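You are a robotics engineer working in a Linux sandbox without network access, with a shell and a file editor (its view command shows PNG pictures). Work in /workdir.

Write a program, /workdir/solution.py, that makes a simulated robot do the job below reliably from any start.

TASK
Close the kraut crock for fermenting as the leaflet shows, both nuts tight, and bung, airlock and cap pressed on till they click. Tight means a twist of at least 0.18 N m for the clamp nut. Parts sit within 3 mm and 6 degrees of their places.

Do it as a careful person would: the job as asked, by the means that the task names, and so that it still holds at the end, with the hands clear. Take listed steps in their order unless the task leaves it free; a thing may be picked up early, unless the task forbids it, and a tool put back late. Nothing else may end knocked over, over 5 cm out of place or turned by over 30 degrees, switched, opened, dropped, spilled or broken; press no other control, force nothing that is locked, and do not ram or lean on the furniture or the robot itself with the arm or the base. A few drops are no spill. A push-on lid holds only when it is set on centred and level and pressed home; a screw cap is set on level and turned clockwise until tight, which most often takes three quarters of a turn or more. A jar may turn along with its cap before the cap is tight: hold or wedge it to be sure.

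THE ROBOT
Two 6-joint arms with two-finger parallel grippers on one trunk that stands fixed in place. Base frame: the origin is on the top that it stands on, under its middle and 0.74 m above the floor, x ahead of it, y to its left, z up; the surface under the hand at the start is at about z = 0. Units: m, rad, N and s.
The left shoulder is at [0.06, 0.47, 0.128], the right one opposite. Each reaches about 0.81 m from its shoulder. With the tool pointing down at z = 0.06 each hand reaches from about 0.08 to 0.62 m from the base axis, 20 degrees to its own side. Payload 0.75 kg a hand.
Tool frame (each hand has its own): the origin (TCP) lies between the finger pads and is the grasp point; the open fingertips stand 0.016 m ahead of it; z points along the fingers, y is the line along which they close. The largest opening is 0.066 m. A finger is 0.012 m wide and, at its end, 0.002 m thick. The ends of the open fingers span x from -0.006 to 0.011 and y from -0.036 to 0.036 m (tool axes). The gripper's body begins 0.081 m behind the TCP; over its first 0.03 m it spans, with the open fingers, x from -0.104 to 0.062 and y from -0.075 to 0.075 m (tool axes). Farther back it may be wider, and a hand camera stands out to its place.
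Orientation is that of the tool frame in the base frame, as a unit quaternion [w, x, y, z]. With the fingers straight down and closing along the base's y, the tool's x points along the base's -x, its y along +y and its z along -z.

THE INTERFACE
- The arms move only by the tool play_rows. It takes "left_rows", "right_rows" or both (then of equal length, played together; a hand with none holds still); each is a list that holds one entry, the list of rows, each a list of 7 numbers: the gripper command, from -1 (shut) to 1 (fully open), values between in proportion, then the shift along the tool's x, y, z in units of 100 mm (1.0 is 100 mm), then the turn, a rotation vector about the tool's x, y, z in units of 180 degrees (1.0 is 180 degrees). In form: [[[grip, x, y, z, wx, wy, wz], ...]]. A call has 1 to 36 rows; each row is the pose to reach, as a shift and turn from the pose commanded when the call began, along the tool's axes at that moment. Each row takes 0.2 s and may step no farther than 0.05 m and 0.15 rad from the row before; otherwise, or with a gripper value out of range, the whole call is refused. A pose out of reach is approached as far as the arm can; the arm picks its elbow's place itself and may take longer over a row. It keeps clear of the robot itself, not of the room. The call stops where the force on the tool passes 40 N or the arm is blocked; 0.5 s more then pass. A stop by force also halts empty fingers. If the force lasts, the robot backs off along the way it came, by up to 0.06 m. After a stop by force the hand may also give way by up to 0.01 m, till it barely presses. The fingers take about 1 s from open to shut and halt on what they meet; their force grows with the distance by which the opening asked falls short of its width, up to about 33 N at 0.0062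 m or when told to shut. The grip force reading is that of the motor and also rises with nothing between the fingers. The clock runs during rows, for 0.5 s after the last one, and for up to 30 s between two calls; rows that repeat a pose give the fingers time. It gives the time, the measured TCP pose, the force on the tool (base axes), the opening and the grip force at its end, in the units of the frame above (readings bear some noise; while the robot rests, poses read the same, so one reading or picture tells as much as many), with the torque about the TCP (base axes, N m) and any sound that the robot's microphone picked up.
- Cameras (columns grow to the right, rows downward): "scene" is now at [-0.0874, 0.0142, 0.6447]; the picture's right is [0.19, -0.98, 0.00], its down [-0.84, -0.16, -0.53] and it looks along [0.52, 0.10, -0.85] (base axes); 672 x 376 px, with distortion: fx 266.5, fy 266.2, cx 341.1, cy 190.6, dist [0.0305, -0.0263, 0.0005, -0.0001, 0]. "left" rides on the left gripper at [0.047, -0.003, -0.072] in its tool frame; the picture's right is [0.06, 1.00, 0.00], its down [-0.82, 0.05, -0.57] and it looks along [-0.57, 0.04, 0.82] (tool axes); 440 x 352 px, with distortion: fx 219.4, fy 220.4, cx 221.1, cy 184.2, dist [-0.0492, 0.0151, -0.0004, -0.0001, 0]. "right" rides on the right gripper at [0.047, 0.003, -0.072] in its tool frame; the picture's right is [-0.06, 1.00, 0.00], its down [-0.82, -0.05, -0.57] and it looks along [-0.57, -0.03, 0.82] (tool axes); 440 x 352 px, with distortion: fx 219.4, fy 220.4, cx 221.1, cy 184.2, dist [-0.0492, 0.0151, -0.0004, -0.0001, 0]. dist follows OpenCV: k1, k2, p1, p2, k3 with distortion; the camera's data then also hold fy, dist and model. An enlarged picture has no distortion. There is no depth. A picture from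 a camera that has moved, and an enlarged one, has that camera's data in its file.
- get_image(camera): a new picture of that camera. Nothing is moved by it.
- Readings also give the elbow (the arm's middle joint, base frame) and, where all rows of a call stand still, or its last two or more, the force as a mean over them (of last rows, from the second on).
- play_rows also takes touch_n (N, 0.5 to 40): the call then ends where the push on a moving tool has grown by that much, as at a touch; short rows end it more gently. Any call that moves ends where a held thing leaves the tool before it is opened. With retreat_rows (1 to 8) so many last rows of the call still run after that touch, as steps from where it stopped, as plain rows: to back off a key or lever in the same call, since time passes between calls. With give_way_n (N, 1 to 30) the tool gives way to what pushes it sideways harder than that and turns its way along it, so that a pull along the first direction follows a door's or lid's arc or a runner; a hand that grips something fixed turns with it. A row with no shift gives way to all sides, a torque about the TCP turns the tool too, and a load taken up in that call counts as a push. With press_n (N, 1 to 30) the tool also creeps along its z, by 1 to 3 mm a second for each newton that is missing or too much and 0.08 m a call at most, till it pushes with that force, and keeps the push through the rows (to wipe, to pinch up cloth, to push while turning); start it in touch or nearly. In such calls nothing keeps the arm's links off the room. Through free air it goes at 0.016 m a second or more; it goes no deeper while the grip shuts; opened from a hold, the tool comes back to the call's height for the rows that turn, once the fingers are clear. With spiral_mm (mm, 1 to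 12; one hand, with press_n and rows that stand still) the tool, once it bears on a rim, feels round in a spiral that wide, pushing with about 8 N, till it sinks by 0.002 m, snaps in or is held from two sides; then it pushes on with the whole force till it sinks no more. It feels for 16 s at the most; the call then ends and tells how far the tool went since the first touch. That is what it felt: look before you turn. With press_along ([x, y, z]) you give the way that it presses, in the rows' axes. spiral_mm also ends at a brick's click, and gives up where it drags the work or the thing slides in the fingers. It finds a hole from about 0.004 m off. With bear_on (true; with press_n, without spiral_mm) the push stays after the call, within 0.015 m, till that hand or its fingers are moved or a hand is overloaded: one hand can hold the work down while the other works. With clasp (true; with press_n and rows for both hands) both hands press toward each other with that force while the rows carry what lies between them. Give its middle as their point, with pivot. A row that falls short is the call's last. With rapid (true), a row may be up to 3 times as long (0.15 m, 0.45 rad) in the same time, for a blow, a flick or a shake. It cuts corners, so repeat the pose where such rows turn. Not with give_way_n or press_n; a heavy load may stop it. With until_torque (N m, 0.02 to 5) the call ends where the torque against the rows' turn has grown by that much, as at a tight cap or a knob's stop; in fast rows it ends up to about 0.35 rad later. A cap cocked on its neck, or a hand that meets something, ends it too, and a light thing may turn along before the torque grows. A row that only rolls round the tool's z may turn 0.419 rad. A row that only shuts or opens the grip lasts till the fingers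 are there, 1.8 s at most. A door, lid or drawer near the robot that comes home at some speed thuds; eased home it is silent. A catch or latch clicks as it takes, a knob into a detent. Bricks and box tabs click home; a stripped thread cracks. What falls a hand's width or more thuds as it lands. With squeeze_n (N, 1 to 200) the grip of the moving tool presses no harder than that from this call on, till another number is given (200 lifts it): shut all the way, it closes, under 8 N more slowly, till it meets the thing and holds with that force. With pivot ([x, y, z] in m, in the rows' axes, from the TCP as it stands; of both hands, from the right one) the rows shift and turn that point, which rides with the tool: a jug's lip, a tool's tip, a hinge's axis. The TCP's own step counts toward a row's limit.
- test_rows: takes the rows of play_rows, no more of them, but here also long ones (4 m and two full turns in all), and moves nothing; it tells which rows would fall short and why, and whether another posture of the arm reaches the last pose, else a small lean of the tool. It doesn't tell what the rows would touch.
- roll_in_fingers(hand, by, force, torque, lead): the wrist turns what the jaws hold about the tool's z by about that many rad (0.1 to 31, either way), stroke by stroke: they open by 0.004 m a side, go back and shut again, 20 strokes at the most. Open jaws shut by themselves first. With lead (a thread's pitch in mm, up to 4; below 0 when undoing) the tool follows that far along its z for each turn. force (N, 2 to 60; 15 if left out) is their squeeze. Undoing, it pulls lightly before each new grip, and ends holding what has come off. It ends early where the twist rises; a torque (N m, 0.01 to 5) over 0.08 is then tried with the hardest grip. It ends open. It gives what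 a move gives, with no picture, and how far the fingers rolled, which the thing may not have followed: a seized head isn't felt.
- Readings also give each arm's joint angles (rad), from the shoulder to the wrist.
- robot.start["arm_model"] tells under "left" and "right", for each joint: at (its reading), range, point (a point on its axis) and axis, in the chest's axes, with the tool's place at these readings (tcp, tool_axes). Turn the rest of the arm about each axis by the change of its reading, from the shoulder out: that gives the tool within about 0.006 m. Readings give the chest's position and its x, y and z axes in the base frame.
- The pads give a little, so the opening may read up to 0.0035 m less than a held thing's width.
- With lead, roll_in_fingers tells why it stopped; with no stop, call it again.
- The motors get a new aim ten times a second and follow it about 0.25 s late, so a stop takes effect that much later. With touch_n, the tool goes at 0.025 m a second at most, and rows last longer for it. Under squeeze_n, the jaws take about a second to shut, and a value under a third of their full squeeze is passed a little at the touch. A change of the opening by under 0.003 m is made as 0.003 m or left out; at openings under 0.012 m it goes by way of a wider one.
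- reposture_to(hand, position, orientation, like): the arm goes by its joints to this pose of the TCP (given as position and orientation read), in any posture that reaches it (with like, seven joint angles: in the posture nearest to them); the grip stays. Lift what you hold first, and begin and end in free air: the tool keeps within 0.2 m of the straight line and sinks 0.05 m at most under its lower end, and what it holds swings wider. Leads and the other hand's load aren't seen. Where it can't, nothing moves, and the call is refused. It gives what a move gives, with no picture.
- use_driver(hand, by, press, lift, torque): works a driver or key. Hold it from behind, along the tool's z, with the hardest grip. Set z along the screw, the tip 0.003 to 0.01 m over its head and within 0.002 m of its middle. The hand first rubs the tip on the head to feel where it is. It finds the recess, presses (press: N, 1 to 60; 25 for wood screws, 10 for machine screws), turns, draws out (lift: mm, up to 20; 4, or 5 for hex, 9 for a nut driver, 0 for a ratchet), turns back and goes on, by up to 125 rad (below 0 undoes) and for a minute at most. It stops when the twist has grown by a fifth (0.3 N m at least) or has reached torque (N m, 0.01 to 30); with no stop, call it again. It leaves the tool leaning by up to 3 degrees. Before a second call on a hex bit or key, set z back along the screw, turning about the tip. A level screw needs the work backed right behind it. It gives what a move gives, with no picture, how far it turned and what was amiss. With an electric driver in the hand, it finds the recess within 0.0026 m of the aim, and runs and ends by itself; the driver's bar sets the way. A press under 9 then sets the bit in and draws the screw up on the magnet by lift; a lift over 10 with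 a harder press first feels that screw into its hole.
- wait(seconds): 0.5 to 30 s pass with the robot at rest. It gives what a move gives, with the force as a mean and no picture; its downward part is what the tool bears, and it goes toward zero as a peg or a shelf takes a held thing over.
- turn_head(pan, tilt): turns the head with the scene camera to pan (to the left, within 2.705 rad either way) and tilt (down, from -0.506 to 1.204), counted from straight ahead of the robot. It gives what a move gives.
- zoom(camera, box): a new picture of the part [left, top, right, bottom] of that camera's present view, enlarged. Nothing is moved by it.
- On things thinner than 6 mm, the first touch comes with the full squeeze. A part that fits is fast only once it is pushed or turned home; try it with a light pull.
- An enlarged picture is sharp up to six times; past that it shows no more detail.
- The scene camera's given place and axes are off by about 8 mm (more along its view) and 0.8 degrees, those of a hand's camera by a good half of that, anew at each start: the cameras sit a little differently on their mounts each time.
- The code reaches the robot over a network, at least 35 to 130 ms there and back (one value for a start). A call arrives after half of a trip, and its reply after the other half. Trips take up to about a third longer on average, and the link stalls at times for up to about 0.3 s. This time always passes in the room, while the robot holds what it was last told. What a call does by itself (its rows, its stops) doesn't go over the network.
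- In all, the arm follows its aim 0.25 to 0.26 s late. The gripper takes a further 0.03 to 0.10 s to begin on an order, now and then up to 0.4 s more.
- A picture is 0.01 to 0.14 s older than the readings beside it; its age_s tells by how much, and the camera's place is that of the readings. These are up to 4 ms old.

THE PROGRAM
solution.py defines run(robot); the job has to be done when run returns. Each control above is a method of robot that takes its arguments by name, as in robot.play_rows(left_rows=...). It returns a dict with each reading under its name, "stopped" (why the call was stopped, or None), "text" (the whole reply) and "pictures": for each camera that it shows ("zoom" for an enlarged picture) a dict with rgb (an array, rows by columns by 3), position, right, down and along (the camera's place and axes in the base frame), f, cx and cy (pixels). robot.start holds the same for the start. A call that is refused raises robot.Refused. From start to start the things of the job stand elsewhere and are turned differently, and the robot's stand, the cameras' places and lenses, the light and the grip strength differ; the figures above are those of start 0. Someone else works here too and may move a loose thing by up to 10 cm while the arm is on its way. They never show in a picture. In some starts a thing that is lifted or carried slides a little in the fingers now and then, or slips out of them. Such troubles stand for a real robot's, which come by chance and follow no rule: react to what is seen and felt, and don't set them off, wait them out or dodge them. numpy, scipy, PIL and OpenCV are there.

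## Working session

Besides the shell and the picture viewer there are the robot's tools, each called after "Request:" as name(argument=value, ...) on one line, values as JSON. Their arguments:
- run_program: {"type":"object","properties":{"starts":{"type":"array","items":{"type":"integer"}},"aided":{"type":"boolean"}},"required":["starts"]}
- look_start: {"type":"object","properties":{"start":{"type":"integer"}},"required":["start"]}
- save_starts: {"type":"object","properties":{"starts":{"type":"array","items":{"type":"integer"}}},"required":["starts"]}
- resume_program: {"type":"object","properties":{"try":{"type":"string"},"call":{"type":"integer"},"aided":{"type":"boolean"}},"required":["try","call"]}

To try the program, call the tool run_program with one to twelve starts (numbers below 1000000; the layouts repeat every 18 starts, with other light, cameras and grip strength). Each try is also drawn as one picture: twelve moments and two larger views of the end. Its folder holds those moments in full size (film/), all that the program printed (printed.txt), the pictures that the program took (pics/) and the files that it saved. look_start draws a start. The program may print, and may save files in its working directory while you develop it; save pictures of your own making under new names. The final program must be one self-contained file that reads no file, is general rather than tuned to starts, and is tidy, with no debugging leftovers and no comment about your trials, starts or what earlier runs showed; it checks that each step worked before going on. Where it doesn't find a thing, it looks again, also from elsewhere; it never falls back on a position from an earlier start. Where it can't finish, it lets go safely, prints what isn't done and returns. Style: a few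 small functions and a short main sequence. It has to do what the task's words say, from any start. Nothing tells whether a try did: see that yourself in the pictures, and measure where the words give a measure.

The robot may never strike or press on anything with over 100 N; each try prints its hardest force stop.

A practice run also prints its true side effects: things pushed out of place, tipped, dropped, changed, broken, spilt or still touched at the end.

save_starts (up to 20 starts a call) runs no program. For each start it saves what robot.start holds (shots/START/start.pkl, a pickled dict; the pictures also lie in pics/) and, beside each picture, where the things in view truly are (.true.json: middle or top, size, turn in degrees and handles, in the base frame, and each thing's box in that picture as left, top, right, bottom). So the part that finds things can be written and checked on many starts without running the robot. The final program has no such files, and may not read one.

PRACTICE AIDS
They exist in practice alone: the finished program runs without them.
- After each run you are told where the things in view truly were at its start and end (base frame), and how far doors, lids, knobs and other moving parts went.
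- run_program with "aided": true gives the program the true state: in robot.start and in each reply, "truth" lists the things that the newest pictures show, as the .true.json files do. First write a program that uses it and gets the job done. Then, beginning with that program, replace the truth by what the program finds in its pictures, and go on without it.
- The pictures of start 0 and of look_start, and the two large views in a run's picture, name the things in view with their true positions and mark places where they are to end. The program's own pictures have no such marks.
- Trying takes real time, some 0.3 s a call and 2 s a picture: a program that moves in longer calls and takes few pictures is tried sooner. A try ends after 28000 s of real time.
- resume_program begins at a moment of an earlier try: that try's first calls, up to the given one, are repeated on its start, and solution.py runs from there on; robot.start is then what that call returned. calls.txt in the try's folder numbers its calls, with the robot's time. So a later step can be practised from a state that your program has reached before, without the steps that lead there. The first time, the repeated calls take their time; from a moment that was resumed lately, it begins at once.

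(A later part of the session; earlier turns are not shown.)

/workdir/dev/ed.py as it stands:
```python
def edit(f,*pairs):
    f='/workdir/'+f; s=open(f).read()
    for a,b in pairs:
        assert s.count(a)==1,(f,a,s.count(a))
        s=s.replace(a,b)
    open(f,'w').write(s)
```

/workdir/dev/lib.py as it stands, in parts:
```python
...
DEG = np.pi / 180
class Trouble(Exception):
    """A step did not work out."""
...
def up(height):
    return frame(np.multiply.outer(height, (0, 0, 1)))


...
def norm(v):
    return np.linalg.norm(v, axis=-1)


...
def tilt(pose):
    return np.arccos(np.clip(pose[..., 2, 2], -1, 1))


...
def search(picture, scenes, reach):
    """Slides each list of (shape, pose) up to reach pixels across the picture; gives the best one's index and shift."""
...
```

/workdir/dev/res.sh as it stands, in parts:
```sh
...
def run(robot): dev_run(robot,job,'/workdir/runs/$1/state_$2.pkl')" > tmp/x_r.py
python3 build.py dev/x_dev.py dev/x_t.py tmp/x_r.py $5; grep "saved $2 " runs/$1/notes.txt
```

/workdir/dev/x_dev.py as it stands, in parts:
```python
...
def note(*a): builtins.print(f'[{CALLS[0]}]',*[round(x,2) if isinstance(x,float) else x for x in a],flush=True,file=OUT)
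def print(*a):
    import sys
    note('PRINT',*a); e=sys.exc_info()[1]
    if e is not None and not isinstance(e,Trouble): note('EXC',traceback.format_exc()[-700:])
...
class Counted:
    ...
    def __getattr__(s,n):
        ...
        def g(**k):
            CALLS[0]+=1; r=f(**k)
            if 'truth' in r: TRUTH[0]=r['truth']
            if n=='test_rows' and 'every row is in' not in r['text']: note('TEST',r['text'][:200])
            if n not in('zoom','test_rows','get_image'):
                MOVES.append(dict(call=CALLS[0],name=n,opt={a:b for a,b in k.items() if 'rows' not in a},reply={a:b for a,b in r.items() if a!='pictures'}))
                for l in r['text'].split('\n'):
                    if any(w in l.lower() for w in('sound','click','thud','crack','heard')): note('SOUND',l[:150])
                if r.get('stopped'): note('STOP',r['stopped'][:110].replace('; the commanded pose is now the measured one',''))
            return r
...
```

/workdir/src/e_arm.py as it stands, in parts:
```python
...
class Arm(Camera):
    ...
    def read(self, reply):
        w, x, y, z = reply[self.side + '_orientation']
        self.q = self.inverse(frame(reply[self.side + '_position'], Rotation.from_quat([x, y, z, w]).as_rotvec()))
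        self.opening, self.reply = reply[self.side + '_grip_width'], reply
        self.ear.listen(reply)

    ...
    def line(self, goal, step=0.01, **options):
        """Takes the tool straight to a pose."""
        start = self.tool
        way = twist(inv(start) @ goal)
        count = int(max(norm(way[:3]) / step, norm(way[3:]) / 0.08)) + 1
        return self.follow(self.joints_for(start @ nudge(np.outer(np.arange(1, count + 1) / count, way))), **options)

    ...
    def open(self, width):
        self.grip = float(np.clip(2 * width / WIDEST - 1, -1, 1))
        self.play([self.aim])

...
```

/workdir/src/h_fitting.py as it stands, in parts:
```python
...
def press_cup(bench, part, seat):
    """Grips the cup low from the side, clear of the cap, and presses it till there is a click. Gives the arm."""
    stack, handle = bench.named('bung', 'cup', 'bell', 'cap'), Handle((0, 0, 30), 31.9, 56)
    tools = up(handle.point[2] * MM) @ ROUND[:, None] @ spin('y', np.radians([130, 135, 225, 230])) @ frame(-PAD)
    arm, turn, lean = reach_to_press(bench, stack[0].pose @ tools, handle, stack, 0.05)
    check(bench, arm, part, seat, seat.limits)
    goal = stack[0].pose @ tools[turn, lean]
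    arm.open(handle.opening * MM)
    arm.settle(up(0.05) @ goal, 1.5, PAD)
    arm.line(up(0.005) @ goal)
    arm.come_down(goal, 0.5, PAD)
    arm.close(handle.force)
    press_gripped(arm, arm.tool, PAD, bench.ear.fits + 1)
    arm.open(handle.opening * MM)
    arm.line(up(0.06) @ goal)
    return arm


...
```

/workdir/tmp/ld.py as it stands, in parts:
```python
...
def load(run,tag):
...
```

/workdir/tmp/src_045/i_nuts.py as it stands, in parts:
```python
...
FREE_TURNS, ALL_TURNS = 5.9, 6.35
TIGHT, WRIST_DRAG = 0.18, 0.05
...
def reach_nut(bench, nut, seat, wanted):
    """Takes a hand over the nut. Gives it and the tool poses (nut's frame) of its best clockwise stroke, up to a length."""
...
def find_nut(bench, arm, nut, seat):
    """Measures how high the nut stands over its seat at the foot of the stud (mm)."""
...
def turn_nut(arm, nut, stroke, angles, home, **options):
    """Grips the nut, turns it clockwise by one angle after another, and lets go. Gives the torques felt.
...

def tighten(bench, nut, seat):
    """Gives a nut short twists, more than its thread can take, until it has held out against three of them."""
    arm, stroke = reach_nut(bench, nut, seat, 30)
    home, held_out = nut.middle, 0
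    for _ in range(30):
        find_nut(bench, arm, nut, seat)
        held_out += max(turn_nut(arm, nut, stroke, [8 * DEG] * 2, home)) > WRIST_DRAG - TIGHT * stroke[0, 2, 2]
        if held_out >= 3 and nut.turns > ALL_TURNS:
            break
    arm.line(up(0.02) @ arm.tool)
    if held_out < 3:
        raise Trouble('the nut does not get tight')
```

```bash
cd /workdir && sed -i 's/np.radians(\[130, 135, 225, 230\])/np.radians([130, 230])/' src/h_fitting.py && for r in 045_start149 044_start131; do echo "== $r"; awk '/saved run1/{f=1} f{print} /saved again1/{exit}' runs/$r/notes.txt | grep -E 'stroke|turns|PRINT|saved' | sed -E 's/ +/ /g; s/^\[([0-9]+)\] h /\1:/; s/turns //' | tr '\n' ';' | cut -c1-5200; echo; done
```

```text
== 045_start149
[1551] == saved run1 2513 s cpu 257;[1563] stroke left 4 40.0;1577:135.3 5.94 T -0.08,0.02;1589:134.9 5.99 T 0.04,0.02;1604:134.8 6.03 T -0.06,-0.03;1619:134.9 6.08 T -0.03,-0.08;1630:134.4 6.12 T -0.03,-0.04;1641:134.5 6.17 T 0.07,0.04;1655:134.6 6.21 T 0.07,0.20;1670:134.5 6.25 T -0.03,-0.14;1684:134.8 6.30 T 0.08,0.11;1699:134.7 6.34 T 0.10,0.14;1711:134.6 6.38 T 0.11,0.10;1726:134.6 6.42 T 0.10,0.12;1739:134.7 6.46 T 0.17,-0.14;1754:134.9 6.51 T 0.19,0.08;1768:134.7 6.55 T 0.12,0.04;1780:134.6 6.59 T 0.12,0.17;1796:134.5 6.64 T 0.17,0.07;1811:134.6 6.68 T 0.08,0.11;1823:134.7 6.72 T 0.07,0.10;1836:134.6 6.76 T 0.17,0.16;1846:134.6 6.81 T -0.08,-0.04;1859:134.6 6.85 T 0.15,0.07;1872:134.4 6.89 T 0.18,0.07;1884:134.3 6.93 T 0.13,0.08;1899:134.5 6.97 T 0.16,0.17;1912:134.5 7.01 T 0.23,0.17;1927:134.5 7.06 T 0.07,0.10;1938:134.5 7.10 T 0.19,0.03;1953:134.5 7.14 T 0.12,0.07;1968:134.6 7.18 T 0.21,0.08;[1969] == saved tight1 3072 s cpu 307;[1982] stroke right 4 5.0;1996:135.2 5.95 T 0.08,0.07;2011:135.2 5.99 T 0.15,0.09;2023:135.1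 6.04 T 0.17,0.14;2036:135.1 6.08 T 0.17,0.22;2052:135.2 6.12 T 0.21,0.30;2067:135.1 6.16 T 0.29,0.34;2081:135.3 6.20 T 0.19,0.28;2093:135.3 6.24 T 0.26,0.33;2110:135.1 6.28 T 0.17,0.28;2121:135.2 6.31 T 0.26,0.33;2137:135.3 6.36 T 0.28,0.33;[2138] == saved tight2 3279 s cpu 328;[2150] stroke left 4 40.0;2162:135.0 7.22 T 0.16,0.01;2177:135.2 7.27 T -0.08,-0.00;2189:135.0 7.31 T 0.11,0.05;2203:135.0 7.35 T -0.02,0.07;2217:134.8 7.40 T 0.17,0.10;2230:134.8 7.44 T 0.12,0.16;2244:134.8 7.48 T 0.07,0.14;2255:134.7 7.53 T 0.10,0.10;2268:134.6 7.57 T 0.12,0.08;2283:134.5 7.61 T 0.17,0.16;2298:134.4 7.65 T 0.08,0.17;2313:134.5 7.70 T 0.03,0.01;2326:134.6 7.74 T 0.14,0.13;2340:134.6 7.78 T 0.10,0.07;2354:134.7 7.82 T 0.12,0.04;2367:134.5 7.87 T 0.18,0.04;2378:134.6 7.91 T 0.12,0.16;2392:134.6 7.95 T 0.11,0.10;2404:134.6 7.99 T 0.17,0.13;2418:134.7 8.04 T 0.14,0.07;2432:134.8 8.08 T 0.06,0.05;2447:134.7 8.12 T 0.16,0.10;2460:134.6 8.17 T 0.13,0.11;2472:134.6 8.21 T 0.13,0.01;2485:134.5 8.25 T 0.17,0.10;2500:134.5 8.29 T 0.18,0.09;2515:134.5 8.34 T 0.19,0.10;2529:134.4 8.38 T 0.19,0.11;2543:134.4 8.42 T 0.08,0.04;2558:134.4 8.46 T 0.14,0.10;[2559] PRINT trying again: the nut does not get tight;[2573] stroke left 4 45.0;2584:134.9 8.50 T 0.12,0.12;2598:134.8 8.55 T 0.09,0.16;2611:134.7 8.59 T 0.22,0.21;2624:134.8 8.63 T 0.08,0.14;2638:134.7 8.67 T 0.05,0.12;2649:134.8 8.71 T 0.15,0.11;2661:134.8 8.76 T 0.14,0.11;2676:134.8 8.80 T 0.15,0.09;2688:134.8 8.84 T 0.08,0.04;2703:134.9 8.89 T 0.05,-0.05;2717:134.9 8.93 T 0.02,-0.00;2728:135.0 8.98 T 0.06,0.08;2739:134.8 9.02 T 0.08,0.08;2753:134.8 9.06 T 0.05,0.03;2767:134.8 9.11 T -0.03,-0.07;2779:135.0 9.15 T 0.00,0.05;2794:134.9 9.20 T 0.07,0.09;2806:135.0 9.24 T 0.06,0.06;2820:134.9 9.28 T 0.07,0.06;2835:135.0 9.33 T 0.03,0.03;2846:135.1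 9.37 T -0.02,0.06;2860:135.1 9.41 T 0.06,0.06;2873:135.2 9.46 T 0.10,0.07;2887:134.9 9.50 T 0.02,0.01;2899:134.8 9.54 T 0.04,0.03;2910:135.0 9.58 T 0.12,0.11;2921:134.8 9.63 T 0.03,0.00;2936:135.0 9.67 T 0.10,0.00;2950:134.9 9.71 T -0.02,0.13;2965:135.0 9.76 T 0.11,0.05;[2966] PRINT trying again: the nut does not get tight;[2980] stroke left 4 45.0;2990:135.3 9.80 T 0.07,0.09;3003:134.8 9.84 T 0.11,0.12;3017:134.8 9.89 T 0.04,0.04;3027:134.7 9.93 T 0.10,0.10;3038:134.4 9.97 T 0.11,0.01;3052:134.7 10.02 T 0.05,-0.07;3069:135.0 10.06 T 0.11,-0.09;3081:134.7 10.11 T 0.06,0.07;3093:134.9 10.15 T 0.11,0.08;3107:134.9 10.19 T 0.11,0.04;3121:134.9 10.24 T 0.04,-0.00;3134:134.9 10.28 T 0.11,-0.01;3145:135.0 10.32 T 0.07,0.01;3160:135.0 10.36 T 0.13,-0.05;3174:135.0 10.41 T 0.08,-0.06;3189:134.9 10.45 T -0.02,0.01;3199:134.9 10.49 T 0.07,0.03;3214:134.8 10.54 T 0.03,0.16;3227:134.9 10.58 T 0.11,0.17;3239:134.7 10.62 T 0.07,0.16;3253:134.8 10.66 T 0.04,0.14;3267:134.8 10.71 T 0.07,0.09;3279:134.8 10.75 T 0.05,0.09;3291:134.7 10.79 T 0.08,-0.02;3303:134.9 10.84 T 0.10,0.09;3314:134.8 10.88 T 0.09,0.07;3325:134.8 10.92 T 0.02,0.03;3335:134.6 10.96 T 0.02,0.09;3350:134.9 11.00 T 0.15,0.13;3365:134.8 11.05 T 0.12,-0.05;[3366] PRINT trying again: the nut does not get tight;[3380] stroke left 3 45.0;3392:135.1 11.09 T 0.17,0.22;3404:134.9 11.13 T 0.08,0.23;3417:136.0 11.17 T 0.01,0.25;[3418] == saved again1 4796 s cpu 473;

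== 044_start131
[1611] == saved run1 2203 s cpu 260;[1623] stroke left 4 40.0;1635:135.5 5.92 T -0.01,-0.07;1649:134.6 5.97 T 0.00,-0.03;1660:134.7 6.01 T 0.06,-0.02;1671:134.5 6.05 T -0.03,0.07;1686:134.5 6.10 T 0.02,0.11;1701:134.4 6.14 T 0.12,0.16;1713:134.6 6.18 T 0.08,0.11;1724:134.6 6.22 T 0.03,0.08;1736:134.7 6.26 T 0.10,0.07;1747:134.5 6.31 T 0.13,0.17;1763:134.3 6.35 T 0.16,0.10;1775:134.3 6.39 T 0.07,0.09;1789:134.3 6.43 T 0.10,0.05;1802:134.4 6.47 T 0.12,0.19;1813:134.3 6.52 T -0.04,-0.01;1824:134.2 6.56 T 0.04,0.11;1839:134.4 6.60 T 0.11,0.17;1850:134.4 6.65 T 0.09,0.21;1863:134.6 6.69 T 0.09,0.13;1874:134.4 6.73 T 0.13,0.05;1889:134.5 6.77 T 0.11,0.14;1900:134.4 6.81 T 0.14,0.16;1910:134.5 6.86 T 0.09,0.10;1924:134.4 6.90 T 0.08,0.06;1936:134.7 6.94 T 0.12,0.04;1949:134.3 6.98 T 0.12,0.01;1960:134.3 7.03 T 0.19,0.07;[1961] == saved tight1 2622 s cpu 300;[1973] stroke right 4 5.0;1985:135.1 5.95 T 0.07,0.11;1999:135.0 5.99 T 0.05,0.09;2012:134.9 6.03 T 0.12,0.17;2023:134.8 6.08 T 0.19,0.18;2036:134.7 6.12 T 0.25,0.33;2051:134.9 6.15 T 0.33,0.34;2065:134.7 6.20 T 0.29,0.29;2076:134.7 6.23 T 0.30,0.39;2086:134.7 6.27 T 0.28,0.34;2101:134.7 6.31 T 0.21,0.27;2114:134.7 6.35 T 0.23,0.23;[2115] == saved tight2 2766 s cpu 315;[2126] stroke left 4 40.0;2140:135.5 7.07 T 0.18,0.19;2155:135.2 7.11 T 0.18,0.12;2169:135.1 7.15 T 0.22,0.25;2181:135.0 7.19 T 0.25,0.09;[2182] == saved again1 2834 s cpu 322;
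```

```bash
cd /workdir && for d in runs/044_start* runs/045_start*; do echo -n "$(basename $d) L$(( ${d##*start} % 18 )): "; awk '/saved run1/{f=1} f{print} /saved again1/{exit}' $d/notes.txt | grep -E 'stroke|turns' | awk '/stroke/{printf "%s | %s %s° ", n?n" strokes":"", $3,$5; n=0} /turns/{n++} END{print n" strokes"}'; done
```

```text
044_start126 L0:  | left 0.0° 12 strokes | left 0.0° 12 strokes | left 0.0° 3 strokes
044_start129 L3:  | left 0.0° 12 strokes | right 20.0° 11 strokes | left 0.0° 3 strokes
044_start130 L4:  | left 0.0° 11 strokes | left 15.0° 11 strokes | left 0.0° 3 strokes
044_start131 L5:  | left 40.0° 27 strokes | right 5.0° 11 strokes | left 40.0° 4 strokes
044_start132 L6:  | left 0.0° 12 strokes | left 30.0° 11 strokes | left 0.0° 3 strokes
044_start134 L8:  | left 20.0° 19 strokes | right 0.0° 12 strokes | left 20.0° 3 strokes
044_start136 L10:  | left 0.0° 12 strokes | left 10.0° 11 strokes | left 0.0° 3 strokes
044_start137 L11:  | left 0.0° 12 strokes | left 10.0° 11 strokes | left 0.0° 3 strokes
044_start138 L12:  | left 0.0° 11 strokes | left 15.0° 12 strokes | left 0.0° 3 strokes
044_start139 L13:  | left 0.0° 12 strokes | right 10.0° 12 strokes | left 0.0° 3 strokes
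044_start142 L16:  | right 15.0° 11 strokes | right 0.0° 11 strokes | right 15.0° 4 strokes
044_start143 L17:  | left 0.0° 11 strokes | right 0.0° 12 strokes | left 0.0° 3 strokes
045_start144 L0:  | left 0.0° 11 strokes | left 0.0° 12 strokes | left 0.0° 3 strokes
045_start145 L1:  | left 0.0° 11 strokes | left 25.0° 16 strokes | left 0.0° 3 strokes
045_start146 L2:  strokes
045_start147 L3:  | left 0.0° 11 strokes | right 15.0° 12 strokes | left 0.0° 3 strokes
045_start148 L4:  | left 0.0° 11 strokes | left 15.0° 12 strokes | left 0.0° 3 strokes
045_start149 L5:  | left 40.0° 30 strokes | right 5.0° 11 strokes | left 40.0° 30 strokes | left 45.0° 30 strokes | left 45.0° 30 strokes | left 45.0° 3 strokes
045_start150 L6:  | left 0.0° 12 strokes | left 30.0° 26 strokes | left 0.0° 3 strokes
045_start151 L7:  | left 0.0° 12 strokes | left 0.0° 12 strokes | left 0.0° 3 strokes
045_start152 L8:  | left 20.0° 12 strokes | right 0.0° 12 strokes | left 20.0° 3 strokes
045_start153 L9:  | left 0.0° 11 strokes | right 15.0° 12 strokes | left 0.0° 3 strokes
045_start154 L10:  | left 0.0° 11 strokes | left 10.0° 12 strokes | left 0.0° 3 strokes
045_start155 L11:  | left 0.0° 11 strokes | left 10.0° 12 strokes | left 0.0° 3 strokes
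```

```bash
cd /workdir && cat tmp/nu4.py; python3 tmp/nu4.py 045_start149 | tail -30 | cut -c1-1500
```

```text
import sys,re; sys.path.insert(0,'/workdir/dev')
from util import *
for rs in sys.argv[1:]:
    L=pickle.load(open(f'/workdir/runs/{rs}/log.pkl','rb'))['log']; N=open(f'/workdir/runs/{rs}/notes.txt').read()
    P=[(int(m[1]),int(m[2])) for m in re.finditer(r'\[(\d+)\] h [\d.]+ turn (-?\d+)',N)]
    tr={}
    for e in L:
        if e['tag']!='sight' or e['kinds'][0]!='nut': continue
        c=[t for t in e['truth'] if t['name']=='kraut crock']
        if not c: continue
        m=e['poses'][0][:3,3]; n=[t for t in e['truth'] if 'nut' in t['name'] and norm(np.array(t['centre'][:2])-m[:2])<.02]
        if not n or n[0]['centre'][2]>.1495: continue
        n=n[0]; c=c[0]; side=np.sign((np.array(n['centre'])-c['centre'])[:2]@(np.cos(c['yaw']*DEG),np.sin(c['yaw']*DEG)))
        tr.setdefault(side,{})[e['call']]=(n['yaw']-c['yaw'],round((n['centre'][2]+sum(n['foot_top_z']))/3*1e3-100,2))
    for side,d in tr.items():
        ks=sorted(d); cum=0; out=[]; last=None
        for a,b in zip([ks[0]]+ks,ks):
            cmd=[t for c,t in P if a<c<b]; cmd=cmd[0] if cmd else 0
            cum+=(d[a][0]-d[b][0]-cmd+300)%360-300+cmd if cmd>100 else (d[a][0]-d[b][0]+90)%360-90
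            if d[b][1]!=last: out.append('%d:%.1f'%(cum,d[b][1])); last=d[b][1]
        print(rs,int(side),'total %d'%cum,'y0 %d'%d[ks[0]][0],'|',*out[:14])
045_start149 -1 total 154 y0 240 | 0:48.3 43:43.3 82:42.3
```

```bash
cd /workdir && cat > tmp/nu6.py <<'EOF'
import sys,pickle,numpy as np,re
# true cumulative nut angle (relative to the crock) from truth in the sights
for rs in sys.argv[1:]:
    L=pickle.load(open(f'runs/{rs}/log.pkl','rb'))['log']; N=open(f'runs/{rs}/notes.txt').read()
    P=[(int(m[1]),float(m[2]),m[3]) for m in re.finditer(r'\[(\d+)\] h [\d.]+ turns ([\d.]+) T (\S+)',N)]
    tr={}
    for e in L:
        if e['tag']!='sight' or e['kinds'][0]!='nut' or not e['truth']: continue
        c=[t for t in e['truth'] if t['name']=='kraut crock']
        m=e['poses'][0][:3,3]; n=[t for t in e['truth'] if 'nut' in t['name'] and np.linalg.norm(np.array(t['centre'][:2])-m[:2])<.02]
        if not c or not n or n[0]['centre'][2]>.1495: continue
        n=n[0]; c=c[0]; side=np.sign((np.array(n['centre'])-c['centre'])[:2]@(np.cos(np.radians(c['yaw'])),np.sin(np.radians(c['yaw']))))
        tr.setdefault(side,{})[e['call']]=(n['yaw']-c['yaw'],n['centre'][2]*1e3,n['foot_top_z'])
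    for side,d in tr.items():
        ks=sorted(d); cum=0; out=[]; lastturns=0
        for a,b in zip(ks,ks[1:]):
            p=[x for x in P if a<x[0]<b]
            if not p: continue
            p=p[0]; cmd=(p[1]-lastturns)*360; lastturns=p[1]
            cum+=(d[a][0]-d[b][0]-cmd+180)%360-180+cmd
            out.append('%.2f:%d%s'%(p[1],cum,'('+p[2]+')' if p[1]>5.91 else ''))
        print(rs,int(side),'|',*[o for i,o in enumerate(out) if '(' in o or i%6==0 or '(' in out[min(i+1,len(out)-1)]][:int(75)]); print()
EOF
python3 tmp/nu6.py 045_start149 045_start150 045_start145 045_start152 045_start144
```

```text
045_start149 -1 | 0.11:43 5.27:1882 6.59:2244(0.12,0.17) 6.76:2254(0.17,0.16) 6.93:2254(0.13,0.08) 6.97:2255(0.16,0.17) 7.10:2255(0.19,0.03) 7.14:2255(0.12,0.07) 7.18:2255(0.21,0.08) 7.22:2255(0.16,0.01) 7.27:2278(-0.08,-0.00) 7.53:2278(0.10,0.10) 7.57:2278(0.12,0.08) 7.61:2278(0.17,0.16) 7.70:2291(0.03,0.01) 7.74:2291(0.14,0.13) 7.78:2288(0.10,0.07) 8.17:2287(0.13,0.11) 8.50:2285(0.12,0.12) 8.89:2316(0.05,-0.05) 10.54:3034(0.03,0.16)

045_start150 1 | 0.44:160 3.11:1119 0.25:31 5.90:2119 5.94:2135(0.09,0.04) 5.99:2150(0.04,0.06) 6.03:2166(0.07,0.06) 6.08:2182(0.14,0.12) 6.12:2196(0.22,0.26) 6.15:2204(0.28,0.33) 6.19:2205(0.34,0.31) 6.23:2207(0.32,0.31) 6.27:2208(0.37,0.31) 6.31:2210(0.34,0.29) 6.35:2210(0.34,0.33) 6.38:2210(0.36,0.31) 6.42:2211(0.31,0.35) 6.46:2212(0.28,0.42)

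045_start150 -1 | 0.25:91 1.75:629 3.24:1170 4.75:1712 5.90:2123 5.95:2139(0.04,-0.03) 5.99:2154(0.00,-0.00) 6.03:2170(0.03,-0.00) 6.08:2185(0.03,0.08) 6.12:2191(0.17,0.13) 6.16:2192(0.08,0.14) 6.20:2193(0.21,0.07) 6.24:2195(0.12,0.09) 6.28:2194(0.15,0.02) 6.33:2195(0.19,0.07) 6.37:2196(0.15,0.12) 6.41:2197(0.17,0.14) 6.45:2197(0.21,0.14) 6.49:2198(0.19,0.19) 6.54:2199(0.17,0.14) 6.58:2200(0.14,0.20) 6.62:2200(0.18,0.14) 6.66:2200(0.09,0.11) 6.70:2201(0.20,0.22) 6.74:2202(0.15,0.15) 6.78:2203(0.15,0.16) 6.82:2203(0.16,0.13) 6.86:2204(0.13,0.12) 6.90:2204(0.18,0.14) 6.94:2204(0.18,0.10)

045_start145 1 | 0.86:309 0.19:32 5.90:2119 5.94:2135(0.08,0.05) 5.99:2151(0.06,0.08) 6.03:2167(0.08,0.13) 6.07:2182(0.11,0.20) 6.11:2194(0.24,0.25) 6.15:2199(0.24,0.24) 6.19:2200(0.19,0.29) 6.23:2202(0.21,0.30) 6.27:2203(0.28,0.23) 6.31:2204(0.27,0.24) 6.35:2204(0.23,0.24) 6.39:2204(0.34,0.27) 6.43:2205(0.26,0.24)

045_start145 -1 | 0.19:70 1.36:491 2.53:915 3.71:1340 4.88:1766 5.90:2136 5.90:2136 5.95:2152(-0.02,-0.09) 5.99:2168(0.00,0.00) 6.04:2182(-0.00,0.10) 6.08:2187(0.11,0.16) 6.12:2188(0.15,0.16) 6.16:2190(0.16,0.20) 6.20:2191(0.21,0.24) 6.24:2191(0.15,0.13) 6.28:2203(0.03,-0.04) 6.32:2204(0.17,0.15) 6.36:2204(0.20,0.16) 6.40:2205(0.16,0.14) 6.44:2205(0.21,0.08) 6.48:2206(0.19,0.15) 6.52:2206(0.18,0.09)

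045_start152 -1 | 0.25:93 1.75:644 3.26:1190 4.76:1736 5.90:2150 5.94:2166(-0.05,-0.03) 5.99:2182(-0.05,-0.05) 6.03:2196(0.12,0.14) 6.07:2204(0.19,0.23) 6.11:2210(0.28,0.18) 6.14:2211(0.27,0.25) 6.18:2212(0.21,0.21) 6.22:2214(0.19,0.21) 6.26:2215(0.18,0.27) 6.31:2215(0.15,0.31) 6.35:2216(0.12,0.28) 6.39:2217(0.20,0.29) 6.43:2218(0.21,0.28) 6.47:2217(0.14,0.29)

045_start152 1 | 0.86:309 5.90:2116 5.38:1756 5.94:2132(0.06,0.09) 5.99:2146(0.07,0.08) 6.03:2162(0.12,0.14) 6.07:2177(0.20,0.22) 6.11:2191(0.28,0.31) 6.15:2192(0.29,0.32) 6.19:2196(0.30,0.24) 6.23:2201(0.42,0.34) 6.26:2205(0.41,0.54) 6.30:2206(0.35,0.40) 6.34:2207(0.33,0.48)

045_start144 -1 | 0.86:309 0.86:391 5.90:2118 5.94:2134(0.09,0.07) 5.99:2150(0.09,0.06) 6.03:2166(0.01,0.09) 6.08:2182(0.06,0.08) 6.12:2197(0.07,0.18) 6.16:2212(0.13,0.20) 6.20:2225(0.25,0.32) 6.24:2229(0.29,0.30) 6.28:2230(0.33,0.26) 6.32:2232(0.31,0.33) 6.36:2233(0.28,0.32) 6.40:2233(0.27,0.37) 6.43:2234(0.30,0.36)

045_start144 1 | 0.86:309 5.90:2118 5.90:2117 5.94:2132(0.07,0.06) 5.99:2148(0.09,0.08) 6.03:2163(0.09,0.10) 6.07:2178(0.07,0.14) 6.11:2193(0.18,0.20) 6.15:2207(0.18,0.24) 6.19:2218(0.20,0.29) 6.23:2228(0.32,0.30) 6.27:2232(0.33,0.45) 6.30:2233(0.32,0.37) 6.34:2234(0.29,0.39)
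```

```bash
cd /workdir && cat > tmp/nu7.py <<'EOF'
import sys,pickle,numpy as np,re
np.set_printoptions(suppress=True,precision=2,linewidth=220)
run,a,b=sys.argv[1],int(sys.argv[2]),int(sys.argv[3])
d=pickle.load(open(f'runs/{run}/log.pkl','rb')); pq=None
for m in d['moves']:
    if a<=m['call']<=b and 'side' in m:
        r=m['reply']; s=m['side']; t=r.get('truth',[]); T=m['tool']; p=T[:3,3]
        n=sorted([x for x in t if 'nut' in x['name']],key=lambda x:np.linalg.norm(x['centre']-p))[:1]; c=[x for x in t if x['name']=='kraut crock']; l=[x for x in t if 'lid' in x['name']]
        if r[s+'_grasp_force']>15:
            print(m['call'],'dq',np.round((m['q']-pq)*1e3).astype(int),'z %.1f w %.1f'%(p[2]*1e3,r[s+'_grip_width']*1e3),'F',np.round(r[s+'_force']).astype(int),'M',r[s+'_moment'],'Tz %.2f'%(-T[:3,2]@r[s+'_moment']),'nut',[(x['yaw']-c[0]['yaw'],x['tilt']) for x in n if c],'crock',[(x['yaw'],x['tilt']) for x in c],[(x['tilt'],x['foot_top_z']) for x in l])
        pq=m['q']
EOF
grep -nE 'turns 6.(04|2[048]|32) ' runs/045_start145/notes.txt | head; 
```

```text
215:[1595] h 135.0 turns 6.04 T -0.00,0.10
223:[1648] h 135.2 turns 6.20 T 0.21,0.24
225:[1662] h 135.0 turns 6.24 T 0.15,0.13
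227:[1677] h 135.3 turns 6.28 T 0.03,-0.04
229:[1691] h 135.1 turns 6.32 T 0.17,0.15
```

```bash
cd /workdir && python3 tmp/nu7.py 045_start145 1560 1720 | cut -c1-210; echo; python3 tmp/nu7.py 045_start149 2150 2235 | cut -c1-210
```

```text
2156 dq [-1 -1  2  8 -3 -9] z 155.1 w 26.9 F [ 4 -3  1] M [0.13, 0.07, 0.0] Tz -0.05 nut [(145.0, 0)] crock [(-152.0, 0)] [(0, [0.123, 0.149])]
2157 dq [  37   -8   18 -163  -41  236] z 154.6 w 26.6 F [ 18 -18   2] M [0.25, 0.33, 0.21] Tz 0.17 nut [(145.0, 0)] crock [(-152.0, 0)] [(0, [0.123, 0.149])]
2158 dq [  37    0    1 -180    3  263] z 155.1 w 26.6 F [-16  13   0] M [0.07, -0.34, 0.26] Tz -0.01 nut [(145.0, 0)] crock [(-152.0, 0)] [(0, [0.123, 0.149])]
2159 dq [ 0  1 -3 -2  4  3] z 155.0 w 26.6 F [-1  0  0] M [0.12, -0.01, 0.02] Tz -0.04 nut [(145.0, 0)] crock [(-152.0, 0)] [(0, [0.123, 0.149])]
2171 dq [ 2  1 -3 -1  2  7] z 154.0 w 26.6 F [-6  9 -1] M [-0.21, -0.24, -0.12] Tz -0.06 nut [(145.0, 0)] crock [(-152.0, 0)] [(0, [0.123, 0.149])]
2172 dq [  35  -13   25 -155  -38  241] z 153.6 w 26.9 F [ 14 -15   1] M [0.46, 0.09, 0.15] Tz -0.07 nut [(138.0, 0)] crock [(-152.0, 0)] [(0, [0.123, 0.149])]
2173 dq [  36   -1    1 -165    2  248] z 154.0 w 26.9 F [-3  2  0] M [-0.07, -0.27, 0.11] Tz -0.02 nut [(133.0, 0)] crock [(-152.0, 0)] [(0, [0.123, 0.149])]
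2174 dq [ 0  0  1  0 -1  0] z 153.9 w 26.9 F [ 12 -11   4] M [0.32, 0.22, 0.04] Tz 0.00 nut [(133.0, 0)] crock [(-152.0, 0)] [(0, [0.123, 0.149])]
2183 dq [ 1  0  0  3 -3 -3] z 157.4 w 26.6 F [ 7 -7  5] M [0.08, 0.25, -0.02] Tz 0.03 nut [(133.0, 0)] crock [(-152.0, 0)] [(0, [0.123, 0.149])]
2184 dq [  36   -9   20 -161  -40  232] z 157.2 w 26.9 F [ 8 -8 -4] M [-0.28, -0.22, 0.08] Tz 0.10 nut [(133.0, 0)] crock [(-152.0, 0)] [(0, [0.123, 0.149])]
2185 dq [  37    2   -6 -169   18  249] z 157.2 w 26.9 F [-10   9  -1] M [0.19, -0.29, 0.33] Tz 0.03 nut [(133.0, 0)] crock [(-152.0, 0)] [(0, [0.123, 0.149])]
2186 dq [0 0 0 0 0 0] z 157.1 w 26.9 F [-4  2 -1] M [0.08, -0.5, 0.27] Tz -0.08 nut [(133.0, 0)] crock [(-152.0, 0)] [(0, [0.123, 0.149])]
2197 dq [ 1  1 -2 -1  7 -1] z 154.1 w 26.9 F [0 1 0] M [-0.05, -0.11, -0.02] Tz -0.03 nut [(133.0, 0)] crock [(-152.0, 0)] [(0, [0.123, 0.149])]
2198 dq [  35   -8   16 -156  -29  239] z 153.6 w 26.9 F [ 16 -16   3] M [0.45, 0.31, 0.11] Tz -0.01 nut [(127.0, 0)] crock [(-153.0, 0)] [(0, [0.123, 0.149])]
2199 dq [  37    0    1 -169    4  251] z 153.9 w 26.9 F [-5  5  1] M [-0.16, 0.05, -0.02] Tz 0.08 nut [(121.0, 0)] crock [(-152.0, 0)] [(0, [0.123, 0.149])]
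2200 dq [ 1  1 -2 -4  2  3] z 153.8 w 26.9 F [ 10 -10   6] M [0.33, 0.3, -0.02] Tz -0.01 nut [(121.0, 0)] crock [(-152.0, 0)] [(0, [0.123, 0.149])]
2211 dq [ 0 -2  4  5 -5 -1] z 156.9 w 26.6 F [ 4 -3  1] M [0.0, 0.2, -0.06] Tz 0.03 nut [(122.0, 0)] crock [(-153.0, 0)] [(0, [0.123, 0.149])]
2212 dq [  36  -14   29 -163  -44  235] z 156.7 w 26.6 F [ 10 -13  -1] M [0.11, -0.23, 0.41] Tz 0.15 nut [(122.0, 0)] crock [(-153.0, 0)] [(0, [0.123, 0.149])]
2213 dq [  38    0    2 -179    1  255] z 157.2 w 26.9 F [-2  0  2] M [0.19, -0.09, 0.29] Tz 0.09 nut [(122.0, 0)] crock [(-153.0, 0)] [(0, [0.123, 0.149])]
2214 dq [ 1  1 -2 -5  3  5] z 157.1 w 26.9 F [-1  0  0] M [0.11, -0.25, 0.18] Tz -0.04 nut [(122.0, 0)] crock [(-153.0, 0)] [(0, [0.123, 0.149])]
2224 dq [ 0  0 -1 -1  0  3] z 155.5 w 26.6 F [-8  8  0] M [-0.2, -0.31, -0.13] Tz -0.10 nut [(122.0, 0)] crock [(-153.0, 0)] [(0, [0.123, 0.149])]
2225 dq [  36   -5   12 -161  -28  236] z 155.0 w 26.6 F [ 18 -21   2] M [0.33, 0.22, 0.25] Tz 0.12 nut [(122.0, 0)] crock [(-153.0, 0)] [(0, [0.123, 0.149])]
2226 dq [  35    3   -6 -161   12  238] z 155.5 w 26.9 F [-16  13   0] M [0.01, -0.3, 0.38] Tz 0.14 nut [(122.0, 0)] crock [(-153.0, 0)] [(0, [0.123, 0.149])]
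2227 dq [ 1  1 -3 -3  3  1] z 155.5 w 26.9 F [0 0 0] M [0.06, -0.05, 0.04] Tz -0.02 nut [(122.0, 0)] crock [(-153.0, 0)] [(0, [0.123, 0.149])]Traceback (most recent call last):
  File "/workdir/tmp/nu7.py", line 10, in <module>
    print(m['call'],'dq',np.round((m['q']-pq)*1e3).astype(int),'z %.1f w %.1f'%(p[2]*1e3,r[s+'_grip_width']*1e3),'F',np.round(r[s+'_force']).astype(int),'M',r[s+'_moment'],'Tz %.2f'%(-T[:3,2]@r[s+'_moment']),'nut',[(x['yaw']-c[0]['yaw'],x['tilt']) for x in n if c],'crock',[(x['yaw'],x['tilt']) for x in c],[(x['tilt'],x['foot_top_z']) for x in l])
                                   ~~~~~~^~~
TypeError: unsupported operand type(s) for -: 'float' and 'NoneType'
```

```bash
cd /workdir && cat > tmp/nu8.py <<'EOF'
import sys,pickle,numpy as np,re
np.set_printoptions(suppress=True,precision=2,linewidth=220)
run=sys.argv[1]; N=open(f'runs/{run}/notes.txt').read()
a=int(re.search(r'\[(\d+)\] == saved run1',N)[1]); b=int(re.search(r'\[(\d+)\] == saved again1',N)[1])
d=pickle.load(open(f'runs/{run}/log.pkl','rb')); cur=[]; out=[]
for m in d['moves']:
    if a<=m['call']<=b and 'side' in m:
        r=m['reply']; s=m['side']; t=r.get('truth',[]); T=m['tool']; p=T[:3,3]
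        n=sorted([x for x in t if 'nut' in x['name']],key=lambda x:np.linalg.norm(x['centre']-p))[:1]; c=[x for x in t if x['name']=='kraut crock']
        if r[s+'_grasp_force']>15 and n and c:
            pad=(T@[.0025,0,.011,1])[:3]
            cur.append((m['call'],pad[2]*1e3,n[0]['yaw']-c[0]['yaw'],-T[:3,2]@r[s+'_moment'],np.degrees(np.arccos(-T[2,2])),(m['aim']-m['q'])[1]*1e3))
        elif cur:
            if len(cur)>=4 and cur[0][4]>float(sys.argv[2]): out.append('%d z%.1f d%d T%.2f,%.2f'%(cur[0][0],cur[0][1],(cur[0][2]-cur[-1][2]+90)%360-90,cur[1][3],cur[2][3]))
            cur=[]
print(run,' | '.join(out))
EOF
python3 tmp/nu8.py 045_start149 15;python3 tmp/nu8.py 045_start145 15;python3 tmp/nu8.py 045_start150 15; python3 tmp/nu8.py 045_start152 15
```

```text
045_start149 1571 z145.8 d15 T-0.06,0.04 | 1583 z145.4 d16 T0.05,0.03 | 1598 z143.7 d16 T-0.06,-0.03 | 1613 z145.8 d16 T-0.03,-0.08 | 1624 z144.5 d15 T-0.03,-0.05 | 1635 z144.1 d5 T0.07,0.05 | 1649 z144.0 d8 T0.07,0.21 | 1664 z143.7 d13 T-0.02,-0.15 | 1678 z145.2 d0 T0.08,0.10 | 1693 z146.3 d1 T0.09,0.14 | 1705 z145.7 d1 T0.11,0.10 | 1720 z146.7 d0 T0.10,0.11 | 1733 z143.9 d5 T0.16,-0.15 | 1748 z145.4 d1 T0.19,0.06 | 1762 z147.5 d0 T0.13,0.03 | 1774 z144.2 d1 T0.12,0.17 | 1790 z145.6 d1 T0.17,0.06 | 1805 z145.2 d0 T0.08,0.11 | 1817 z145.1 d0 T0.07,0.09 | 1830 z144.3 d1 T0.16,0.14 | 1840 z143.4 d8 T-0.08,-0.05 | 1853 z144.8 d0 T0.15,0.06 | 1866 z143.8 d0 T0.19,0.06 | 1878 z144.3 d0 T0.13,0.06 | 1893 z145.0 d0 T0.16,0.16 | 1906 z145.4 d1 T0.23,0.17 | 1921 z145.9 d1 T0.07,0.08 | 1932 z144.6 d0 T0.17,0.01 | 1947 z144.7 d0 T0.12,0.06 | 1962 z144.6 d0 T0.20,0.07 | 2156 z145.2 d0 T0.17,-0.01 | 2171 z143.9 d12 T-0.07,-0.02 | 2183 z147.4 d0 T0.10,0.03 | 2197 z144.1 d12 T-0.01,0.08 | 2211 z147.0 d0 T0.15,0.09 | 2224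 z145.5 d0 T0.12,0.14 | 2238 z145.9 d0 T0.07,0.12 | 2249 z144.8 d0 T0.10,0.08 | 2262 z146.3 d0 T0.12,0.07 | 2277 z147.4 d0 T0.17,0.14 | 2292 z146.5 d0 T0.07,0.16 | 2307 z143.7 d14 T0.03,-0.00 | 2320 z145.3 d0 T0.13,0.11 | 2334 z146.5 d0 T0.10,0.05 | 2348 z144.5 d0 T0.11,0.02 | 2361 z145.0 d-1 T0.17,0.02 | 2372 z145.6 d1 T0.13,0.13 | 2386 z144.9 d1 T0.10,0.08 | 2398 z144.5 d0 T0.16,0.11 | 2412 z145.4 d0 T0.13,0.04 | 2426 z146.1 d0 T0.05,0.03 | 2441 z145.1 d0 T0.15,0.09 | 2454 z144.9 d0 T0.12,0.10 | 2466 z145.8 d0 T0.13,-0.01 | 2479 z145.6 d0 T0.16,0.07 | 2494 z147.2 d0 T0.17,0.08 | 2509 z146.6 d0 T0.19,0.08 | 2523 z145.3 d0 T0.19,0.09 | 2537 z144.0 d0 T0.07,0.01 | 2552 z145.7 d1 T0.12,0.08 | 2578 z144.8 d0 T0.10,0.11 | 2592 z144.2 d0 T0.08,0.15 | 2605 z144.9 d0 T0.20,0.18 | 2618 z144.9 d0 T0.07,0.12 | 2632 z144.5 d0 T0.03,0.11 | 2643 z145.0 d0 T0.15,0.07 | 2655 z145.2 d-1 T0.12,0.07 | 2670 z144.8 d0 T0.12,0.07 | 2682 z145.5 d0 T0.06,0.01 | 2697 z144.1 d9 T0.04,-0.07 | 2711 z144.0 d11 T0.01,-0.02 | 2722 z145.2 d0 T0.05,0.06 | 2733 z144.8 d0 T0.05,0.04 | 2747 z144.4 d0 T0.03,-0.00 | 2761 z143.7 d13 T-0.05,-0.10 | 2773 z145.3 d0 T-0.03,0.03 | 2788 z144.7 d0 T0.05,0.08 | 2800 z146.2 d0 T0.03,0.05 | 2814 z144.7 d0 T0.04,0.03 | 2829 z145.2 d0 T-0.00,0.02 | 2840 z144.4 d1 T-0.03,0.03 | 2854 z145.1 d0 T0.03,0.05 | 2867 z146.7 d0 T0.08,0.05 | 2881 z144.7 d0 T0.00,-0.02 | 2893 z146.2 d0 T0.02,-0.00 | 2904 z145.2 d0 T0.10,0.09 | 2915 z146.2 d0 T0.02,-0.03 | 2930 z145.2 d1 T0.07,-0.04 | 2944 z144.4 d0 T-0.05,0.11 | 2959 z144.9 d0 T0.09,0.02 | 2984 z145.4 d-1 T0.05,0.05 | 2997 z146.0 d0 T0.09,0.09 | 3011 z146.0 d0 T0.01,0.03 | 3021 z145.4 d0 T0.07,0.08 | 3032 z144.3 d0 T0.09,-0.02 | 3046 z144.0 d0 T0.03,-0.10 | 3063 z148.0 d0 T0.09,-0.12 | 3075 z146.3 d0 T0.03,0.03 | 3087 z144.7 d0 T0.09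,0.05 | 3101 z146.1 d1 T0.09,0.01 | 3115 z144.9 d0 T0.03,-0.03 | 3128 z145.0 d0 T0.08,-0.04 | 3139 z144.4 d-1 T0.04,-0.01 | 3154 z147.9 d0 T0.11,-0.06 | 3168 z144.6 d1 T0.08,-0.09 | 3183 z144.2 d6 T-0.02,-0.01 | 3193 z145.5 d0 T0.05,0.01 | 3208 z145.6 d1 T0.00,0.14 | 3221 z146.2 d0 T0.09,0.15 | 3233 z145.5 d-1 T0.05,0.15 | 3247 z144.9 d0 T0.01,0.12 | 3261 z145.6 d0 T0.04,0.07 | 3273 z146.0 d1 T0.03,0.06 | 3285 z146.1 d0 T0.07,-0.05 | 3297 z144.5 d0 T0.08,0.05 | 3308 z145.4 d0 T0.07,0.03 | 3319 z145.6 d1 T0.01,-0.00 | 3329 z144.3 d0 T0.01,0.06 | 3344 z144.4 d0 T0.14,0.11 | 3359 z146.4 d0 T0.10,-0.09 | 3386 z144.8 d0 T0.15,0.19 | 3398 z145.5 d0 T0.06,0.21 | 3411 z147.0 d0 T-0.02,0.22
045_start145 1560 z145.9 d16 T-0.02,-0.08 | 1575 z147.5 d16 T0.01,0.01 | 1589 z146.7 d14 T0.01,0.10 | 1602 z145.0 d5 T0.12,0.17 | 1613 z144.5 d1 T0.16,0.16 | 1628 z144.9 d2 T0.17,0.20 | 1642 z147.7 d1 T0.22,0.25 | 1656 z146.0 d0 T0.14,0.14 | 1671 z142.3 d12 T0.04,-0.03 | 1685 z146.7 d1 T0.18,0.15 | 1697 z145.0 d0 T0.21,0.16 | 1707 z146.8 d1 T0.17,0.15 | 1721 z145.8 d0 T0.23,0.09 | 1737 z148.5 d1 T0.20,0.16 | 1748 z146.5 d0 T0.19,0.11 | 1758 z145.9 d1 T0.21,0.09
045_start150 1505 z145.9 d16 T0.05,-0.02 | 1517 z145.0 d15 T0.01,0.00 | 1531 z144.2 d16 T0.03,0.01 | 1546 z147.4 d15 T0.02,0.09 | 1561 z145.3 d6 T0.18,0.12 | 1575 z147.2 d1 T0.09,0.14 | 1586 z145.2 d1 T0.22,0.07 | 1600 z146.4 d2 T0.13,0.10 | 1610 z147.0 d0 T0.16,0.03 | 1621 z145.0 d1 T0.20,0.08 | 1634 z146.2 d1 T0.16,0.13 | 1645 z146.1 d1 T0.18,0.15 | 1658 z145.8 d0 T0.22,0.15 | 1668 z146.0 d1 T0.20,0.20 | 1680 z146.5 d1 T0.18,0.13 | 1693 z144.7 d1 T0.14,0.21 | 1709 z144.6 d1 T0.19,0.15 | 1723 z144.4 d0 T0.10,0.13 | 1736 z146.0 d1 T0.20,0.22 | 1748 z145.6 d1 T0.16,0.14 | 1762 z145.4 d1 T0.16,0.15 | 1777 z146.2 d0 T0.17,0.15 | 1790 z144.9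 d1 T0.14,0.13 | 1802 z146.7 d1 T0.19,0.15 | 1813 z146.3 d0 T0.19,0.09 | 1826 z145.7 d1 T0.17,0.22
045_start152 1099 z148.5 d16 T-0.05,-0.04 | 1113 z144.5 d16 T-0.05,-0.06 | 1124 z145.5 d14 T0.11,0.15 | 1138 z148.3 d8 T0.19,0.23 | 1149 z145.8 d6 T0.27,0.18 | 1159 z145.5 d1 T0.27,0.24 | 1170 z146.0 d1 T0.21,0.20 | 1182 z145.2 d2 T0.18,0.20 | 1196 z143.6 d1 T0.17,0.28 | 1207 z146.1 d0 T0.15,0.30 | 1218 z145.9 d1 T0.11,0.27 | 1229 z146.3 d1 T0.19,0.29 | 1415 z145.8 d1 T0.21,0.28 | 1427 z146.7 d-1 T0.13,0.29 | 1439 z145.2 d1 T0.16,0.26
```

```bash
cd /workdir && cat > tmp/e46b.py <<'EOF'
import sys; sys.path.insert(0,'dev')
from ed import edit
s=open('src/i_nuts.py').read()
a=s.index('def tighten(')
s=s[:a]+'''def tighten(bench, nut, seat):
    """Gives a nut short twists, more than its thread can take, until it has held out against several of them.

    A leaning wrist feels only part of the twist, and less surely.
    """
    arm, stroke = reach_nut(bench, nut, seat, 30)
    home, lean, held_out = nut.middle, np.pi - tilt(stroke[0]), 0
    for _ in range(30):
        find_nut(bench, arm, nut, seat)
        held_out += max(turn_nut(arm, nut, stroke, [8 * DEG] * 2, home)) > (TIGHT + WRIST_DRAG) * np.cos(lean) ** 2
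        if held_out >= 3 + lean // (12 * DEG) and nut.turns > ALL_TURNS:
            break
    arm.line(up(0.02) @ arm.tool)
    if held_out < 3:
        raise Trouble('the nut does not get tight')


'''
open('src/i_nuts.py','w').write(s)
edit('dev/x_dev.py',("""            if n not in('zoom','test_rows','get_image'):""","""            if n in('zoom','test_rows','get_image') and (r.get('heard') or 'heard' in r['text']): note('SOUND IN',n,r.get('heard'),r['text'][-100:])
            if n not in('zoom','test_rows','get_image'):"""))
EOF
python3 tmp/e46b.py; grep -h 'XP pr' runs/045_start*/notes.txt | cut -c1-70 | head -30; sed -n 1,200p build.py
```

```text
[1948] XP pry 4 fits 2 bung 149/1 cup 173/2 cap 200/2
[1950] XP pried fits 3 bung 149/0 cup 173/0 cap 200/0
[2003] XP pry 2 fits 2 bung 149/1 cup 173/1 cap 200/1
[2005] XP pried fits 2 bung 148/0 cup 173/0 cap 200/0
[2137] XP pry 8 fits 2 bung 149/2 cup 173/2 cap 200/2
[2139] XP pried fits 2 bung 150/0 cup 174/0 cap 201/0
[1982] XP pry 8 fits 2 bung 150/5 cup 174/5 cap 201/5
[1984] XP pried fits 2 bung 150/0 cup 174/0 cap 201/0
[2253] XP pry 8 fits 2 bung 149/3 cup 173/3 cap 200/3
[2255] XP pried fits 2 bung 150/0 cup 174/0 cap 201/0
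[2385] XP pry 8 fits 2 bung 149/3 cup 173/3 cap 200/3
[2387] XP pried fits 2 bung 150/0 cup 174/0 cap 201/0
[1738] XP pry 6 fits 2 bung 149/1 cup 173/1 cap 200/1
[1740] XP pried fits 2 bung 148/0 cup 173/0 cap 200/0
[1992] XP pry 8 fits 2 bung 149/3 cup 173/4 cap 200/4
[1994] XP pried fits 2 bung 150/0 cup 174/0 cap 201/0
[2126] XP pry 8 fits 2 bung 149/4 cup 173/4 cap 200/4
[2128] XP pried fits 2 bung 150/0 cup 174/0 cap 201/0
[1822] XP pry 8 fits 4 bung 149/0 cup 173/0 cap 200/1
[1824] XP pried fits 4 bung 149/0 cup 173/0 cap 200/0
[1975] XP pry 8 fits 2 bung 149/3 cup 173/3 cap 200/3
[1977] XP pried fits 2 bung 150/0 cup 174/0 cap 201/0
[2118] XP pry 8 fits 2 bung 149/3 cup 173/3 cap 200/3
[2120] XP pried fits 2 bung 150/0 cup 174/0 cap 201/0
[1999] XP pry 8 fits 2 bung 150/5 cup 174/5 cap 201/5
[2001] XP pried fits 2 bung 150/0 cup 174/0 cap 201/0
[2267] XP pry 8 fits 2 bung 149/3 cup 173/3 cap 200/3
[2269] XP pried fits 2 bung 150/0 cup 174/0 cap 201/0
[2312] XP pry 8 fits 3 bung 148/0 cup 173/0 cap 200/0
[2314] XP pried fits 3 bung 148/0 cup 173/0 cap 200/0
import sys,glob
src=''.join(open(f).read() for f in sorted(glob.glob('/workdir/src/[a-z]_*.py')))
open('/workdir/dev/lib.py','w').write(src)
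open('/workdir/solution.py','w').write(src+''.join('\n\n'+open(f).read() for f in sys.argv[1:]))
```

```bash
cd /workdir && f=$(grep -l 'XP pry 8 fits 4' runs/045_start*/notes.txt); echo $f; awk '/saved cap/{f=1} f' $f | grep -E 'XP|SOUND|STOP' | head -14 | cut -c1-110; grep -h 'SOUND' runs/04[45]_start*/notes.txt | sed -E 's/^\[[0-9]+\] //' | sort | uniq -c
```

```text
runs/045_start152/notes.txt
[1800] SOUND heard: pop, pop
[1800] XP pull cap 3 popped rise 2.7 bung 149/1 cup 173/2 cap 202/1
[1801] SOUND heard: snap
[1803] XP released fits 3 bung 149/0 cup 173/0 cap 201/0
[1818] SOUND heard: snap
[1822] XP pry 8 fits 4 bung 149/0 cup 173/0 cap 200/1
[1824] XP pried fits 4 bung 149/0 cup 173/0 cap 200/0
[1842] SOUND heard: pop
[1842] XP pull cap 7 popped rise 5.5 bung 149/0 cup 173/0 cap 206/1
[1845] XP released fits 2 bung 149/0 cup 173/0 cap 201/0
[1860] SOUND heard: snap
[1861] SOUND heard: pop
[1862] XP recover cap tip FAILED 
[1884] STOP stopped in row 3 (right hand): the force on the tool passed its limit at 40 N (the readings are fr
     45 SOUND heard: pop
      1 SOUND heard: pop, pop
    101 SOUND heard: snap
      1 SOUND heard: thud
```

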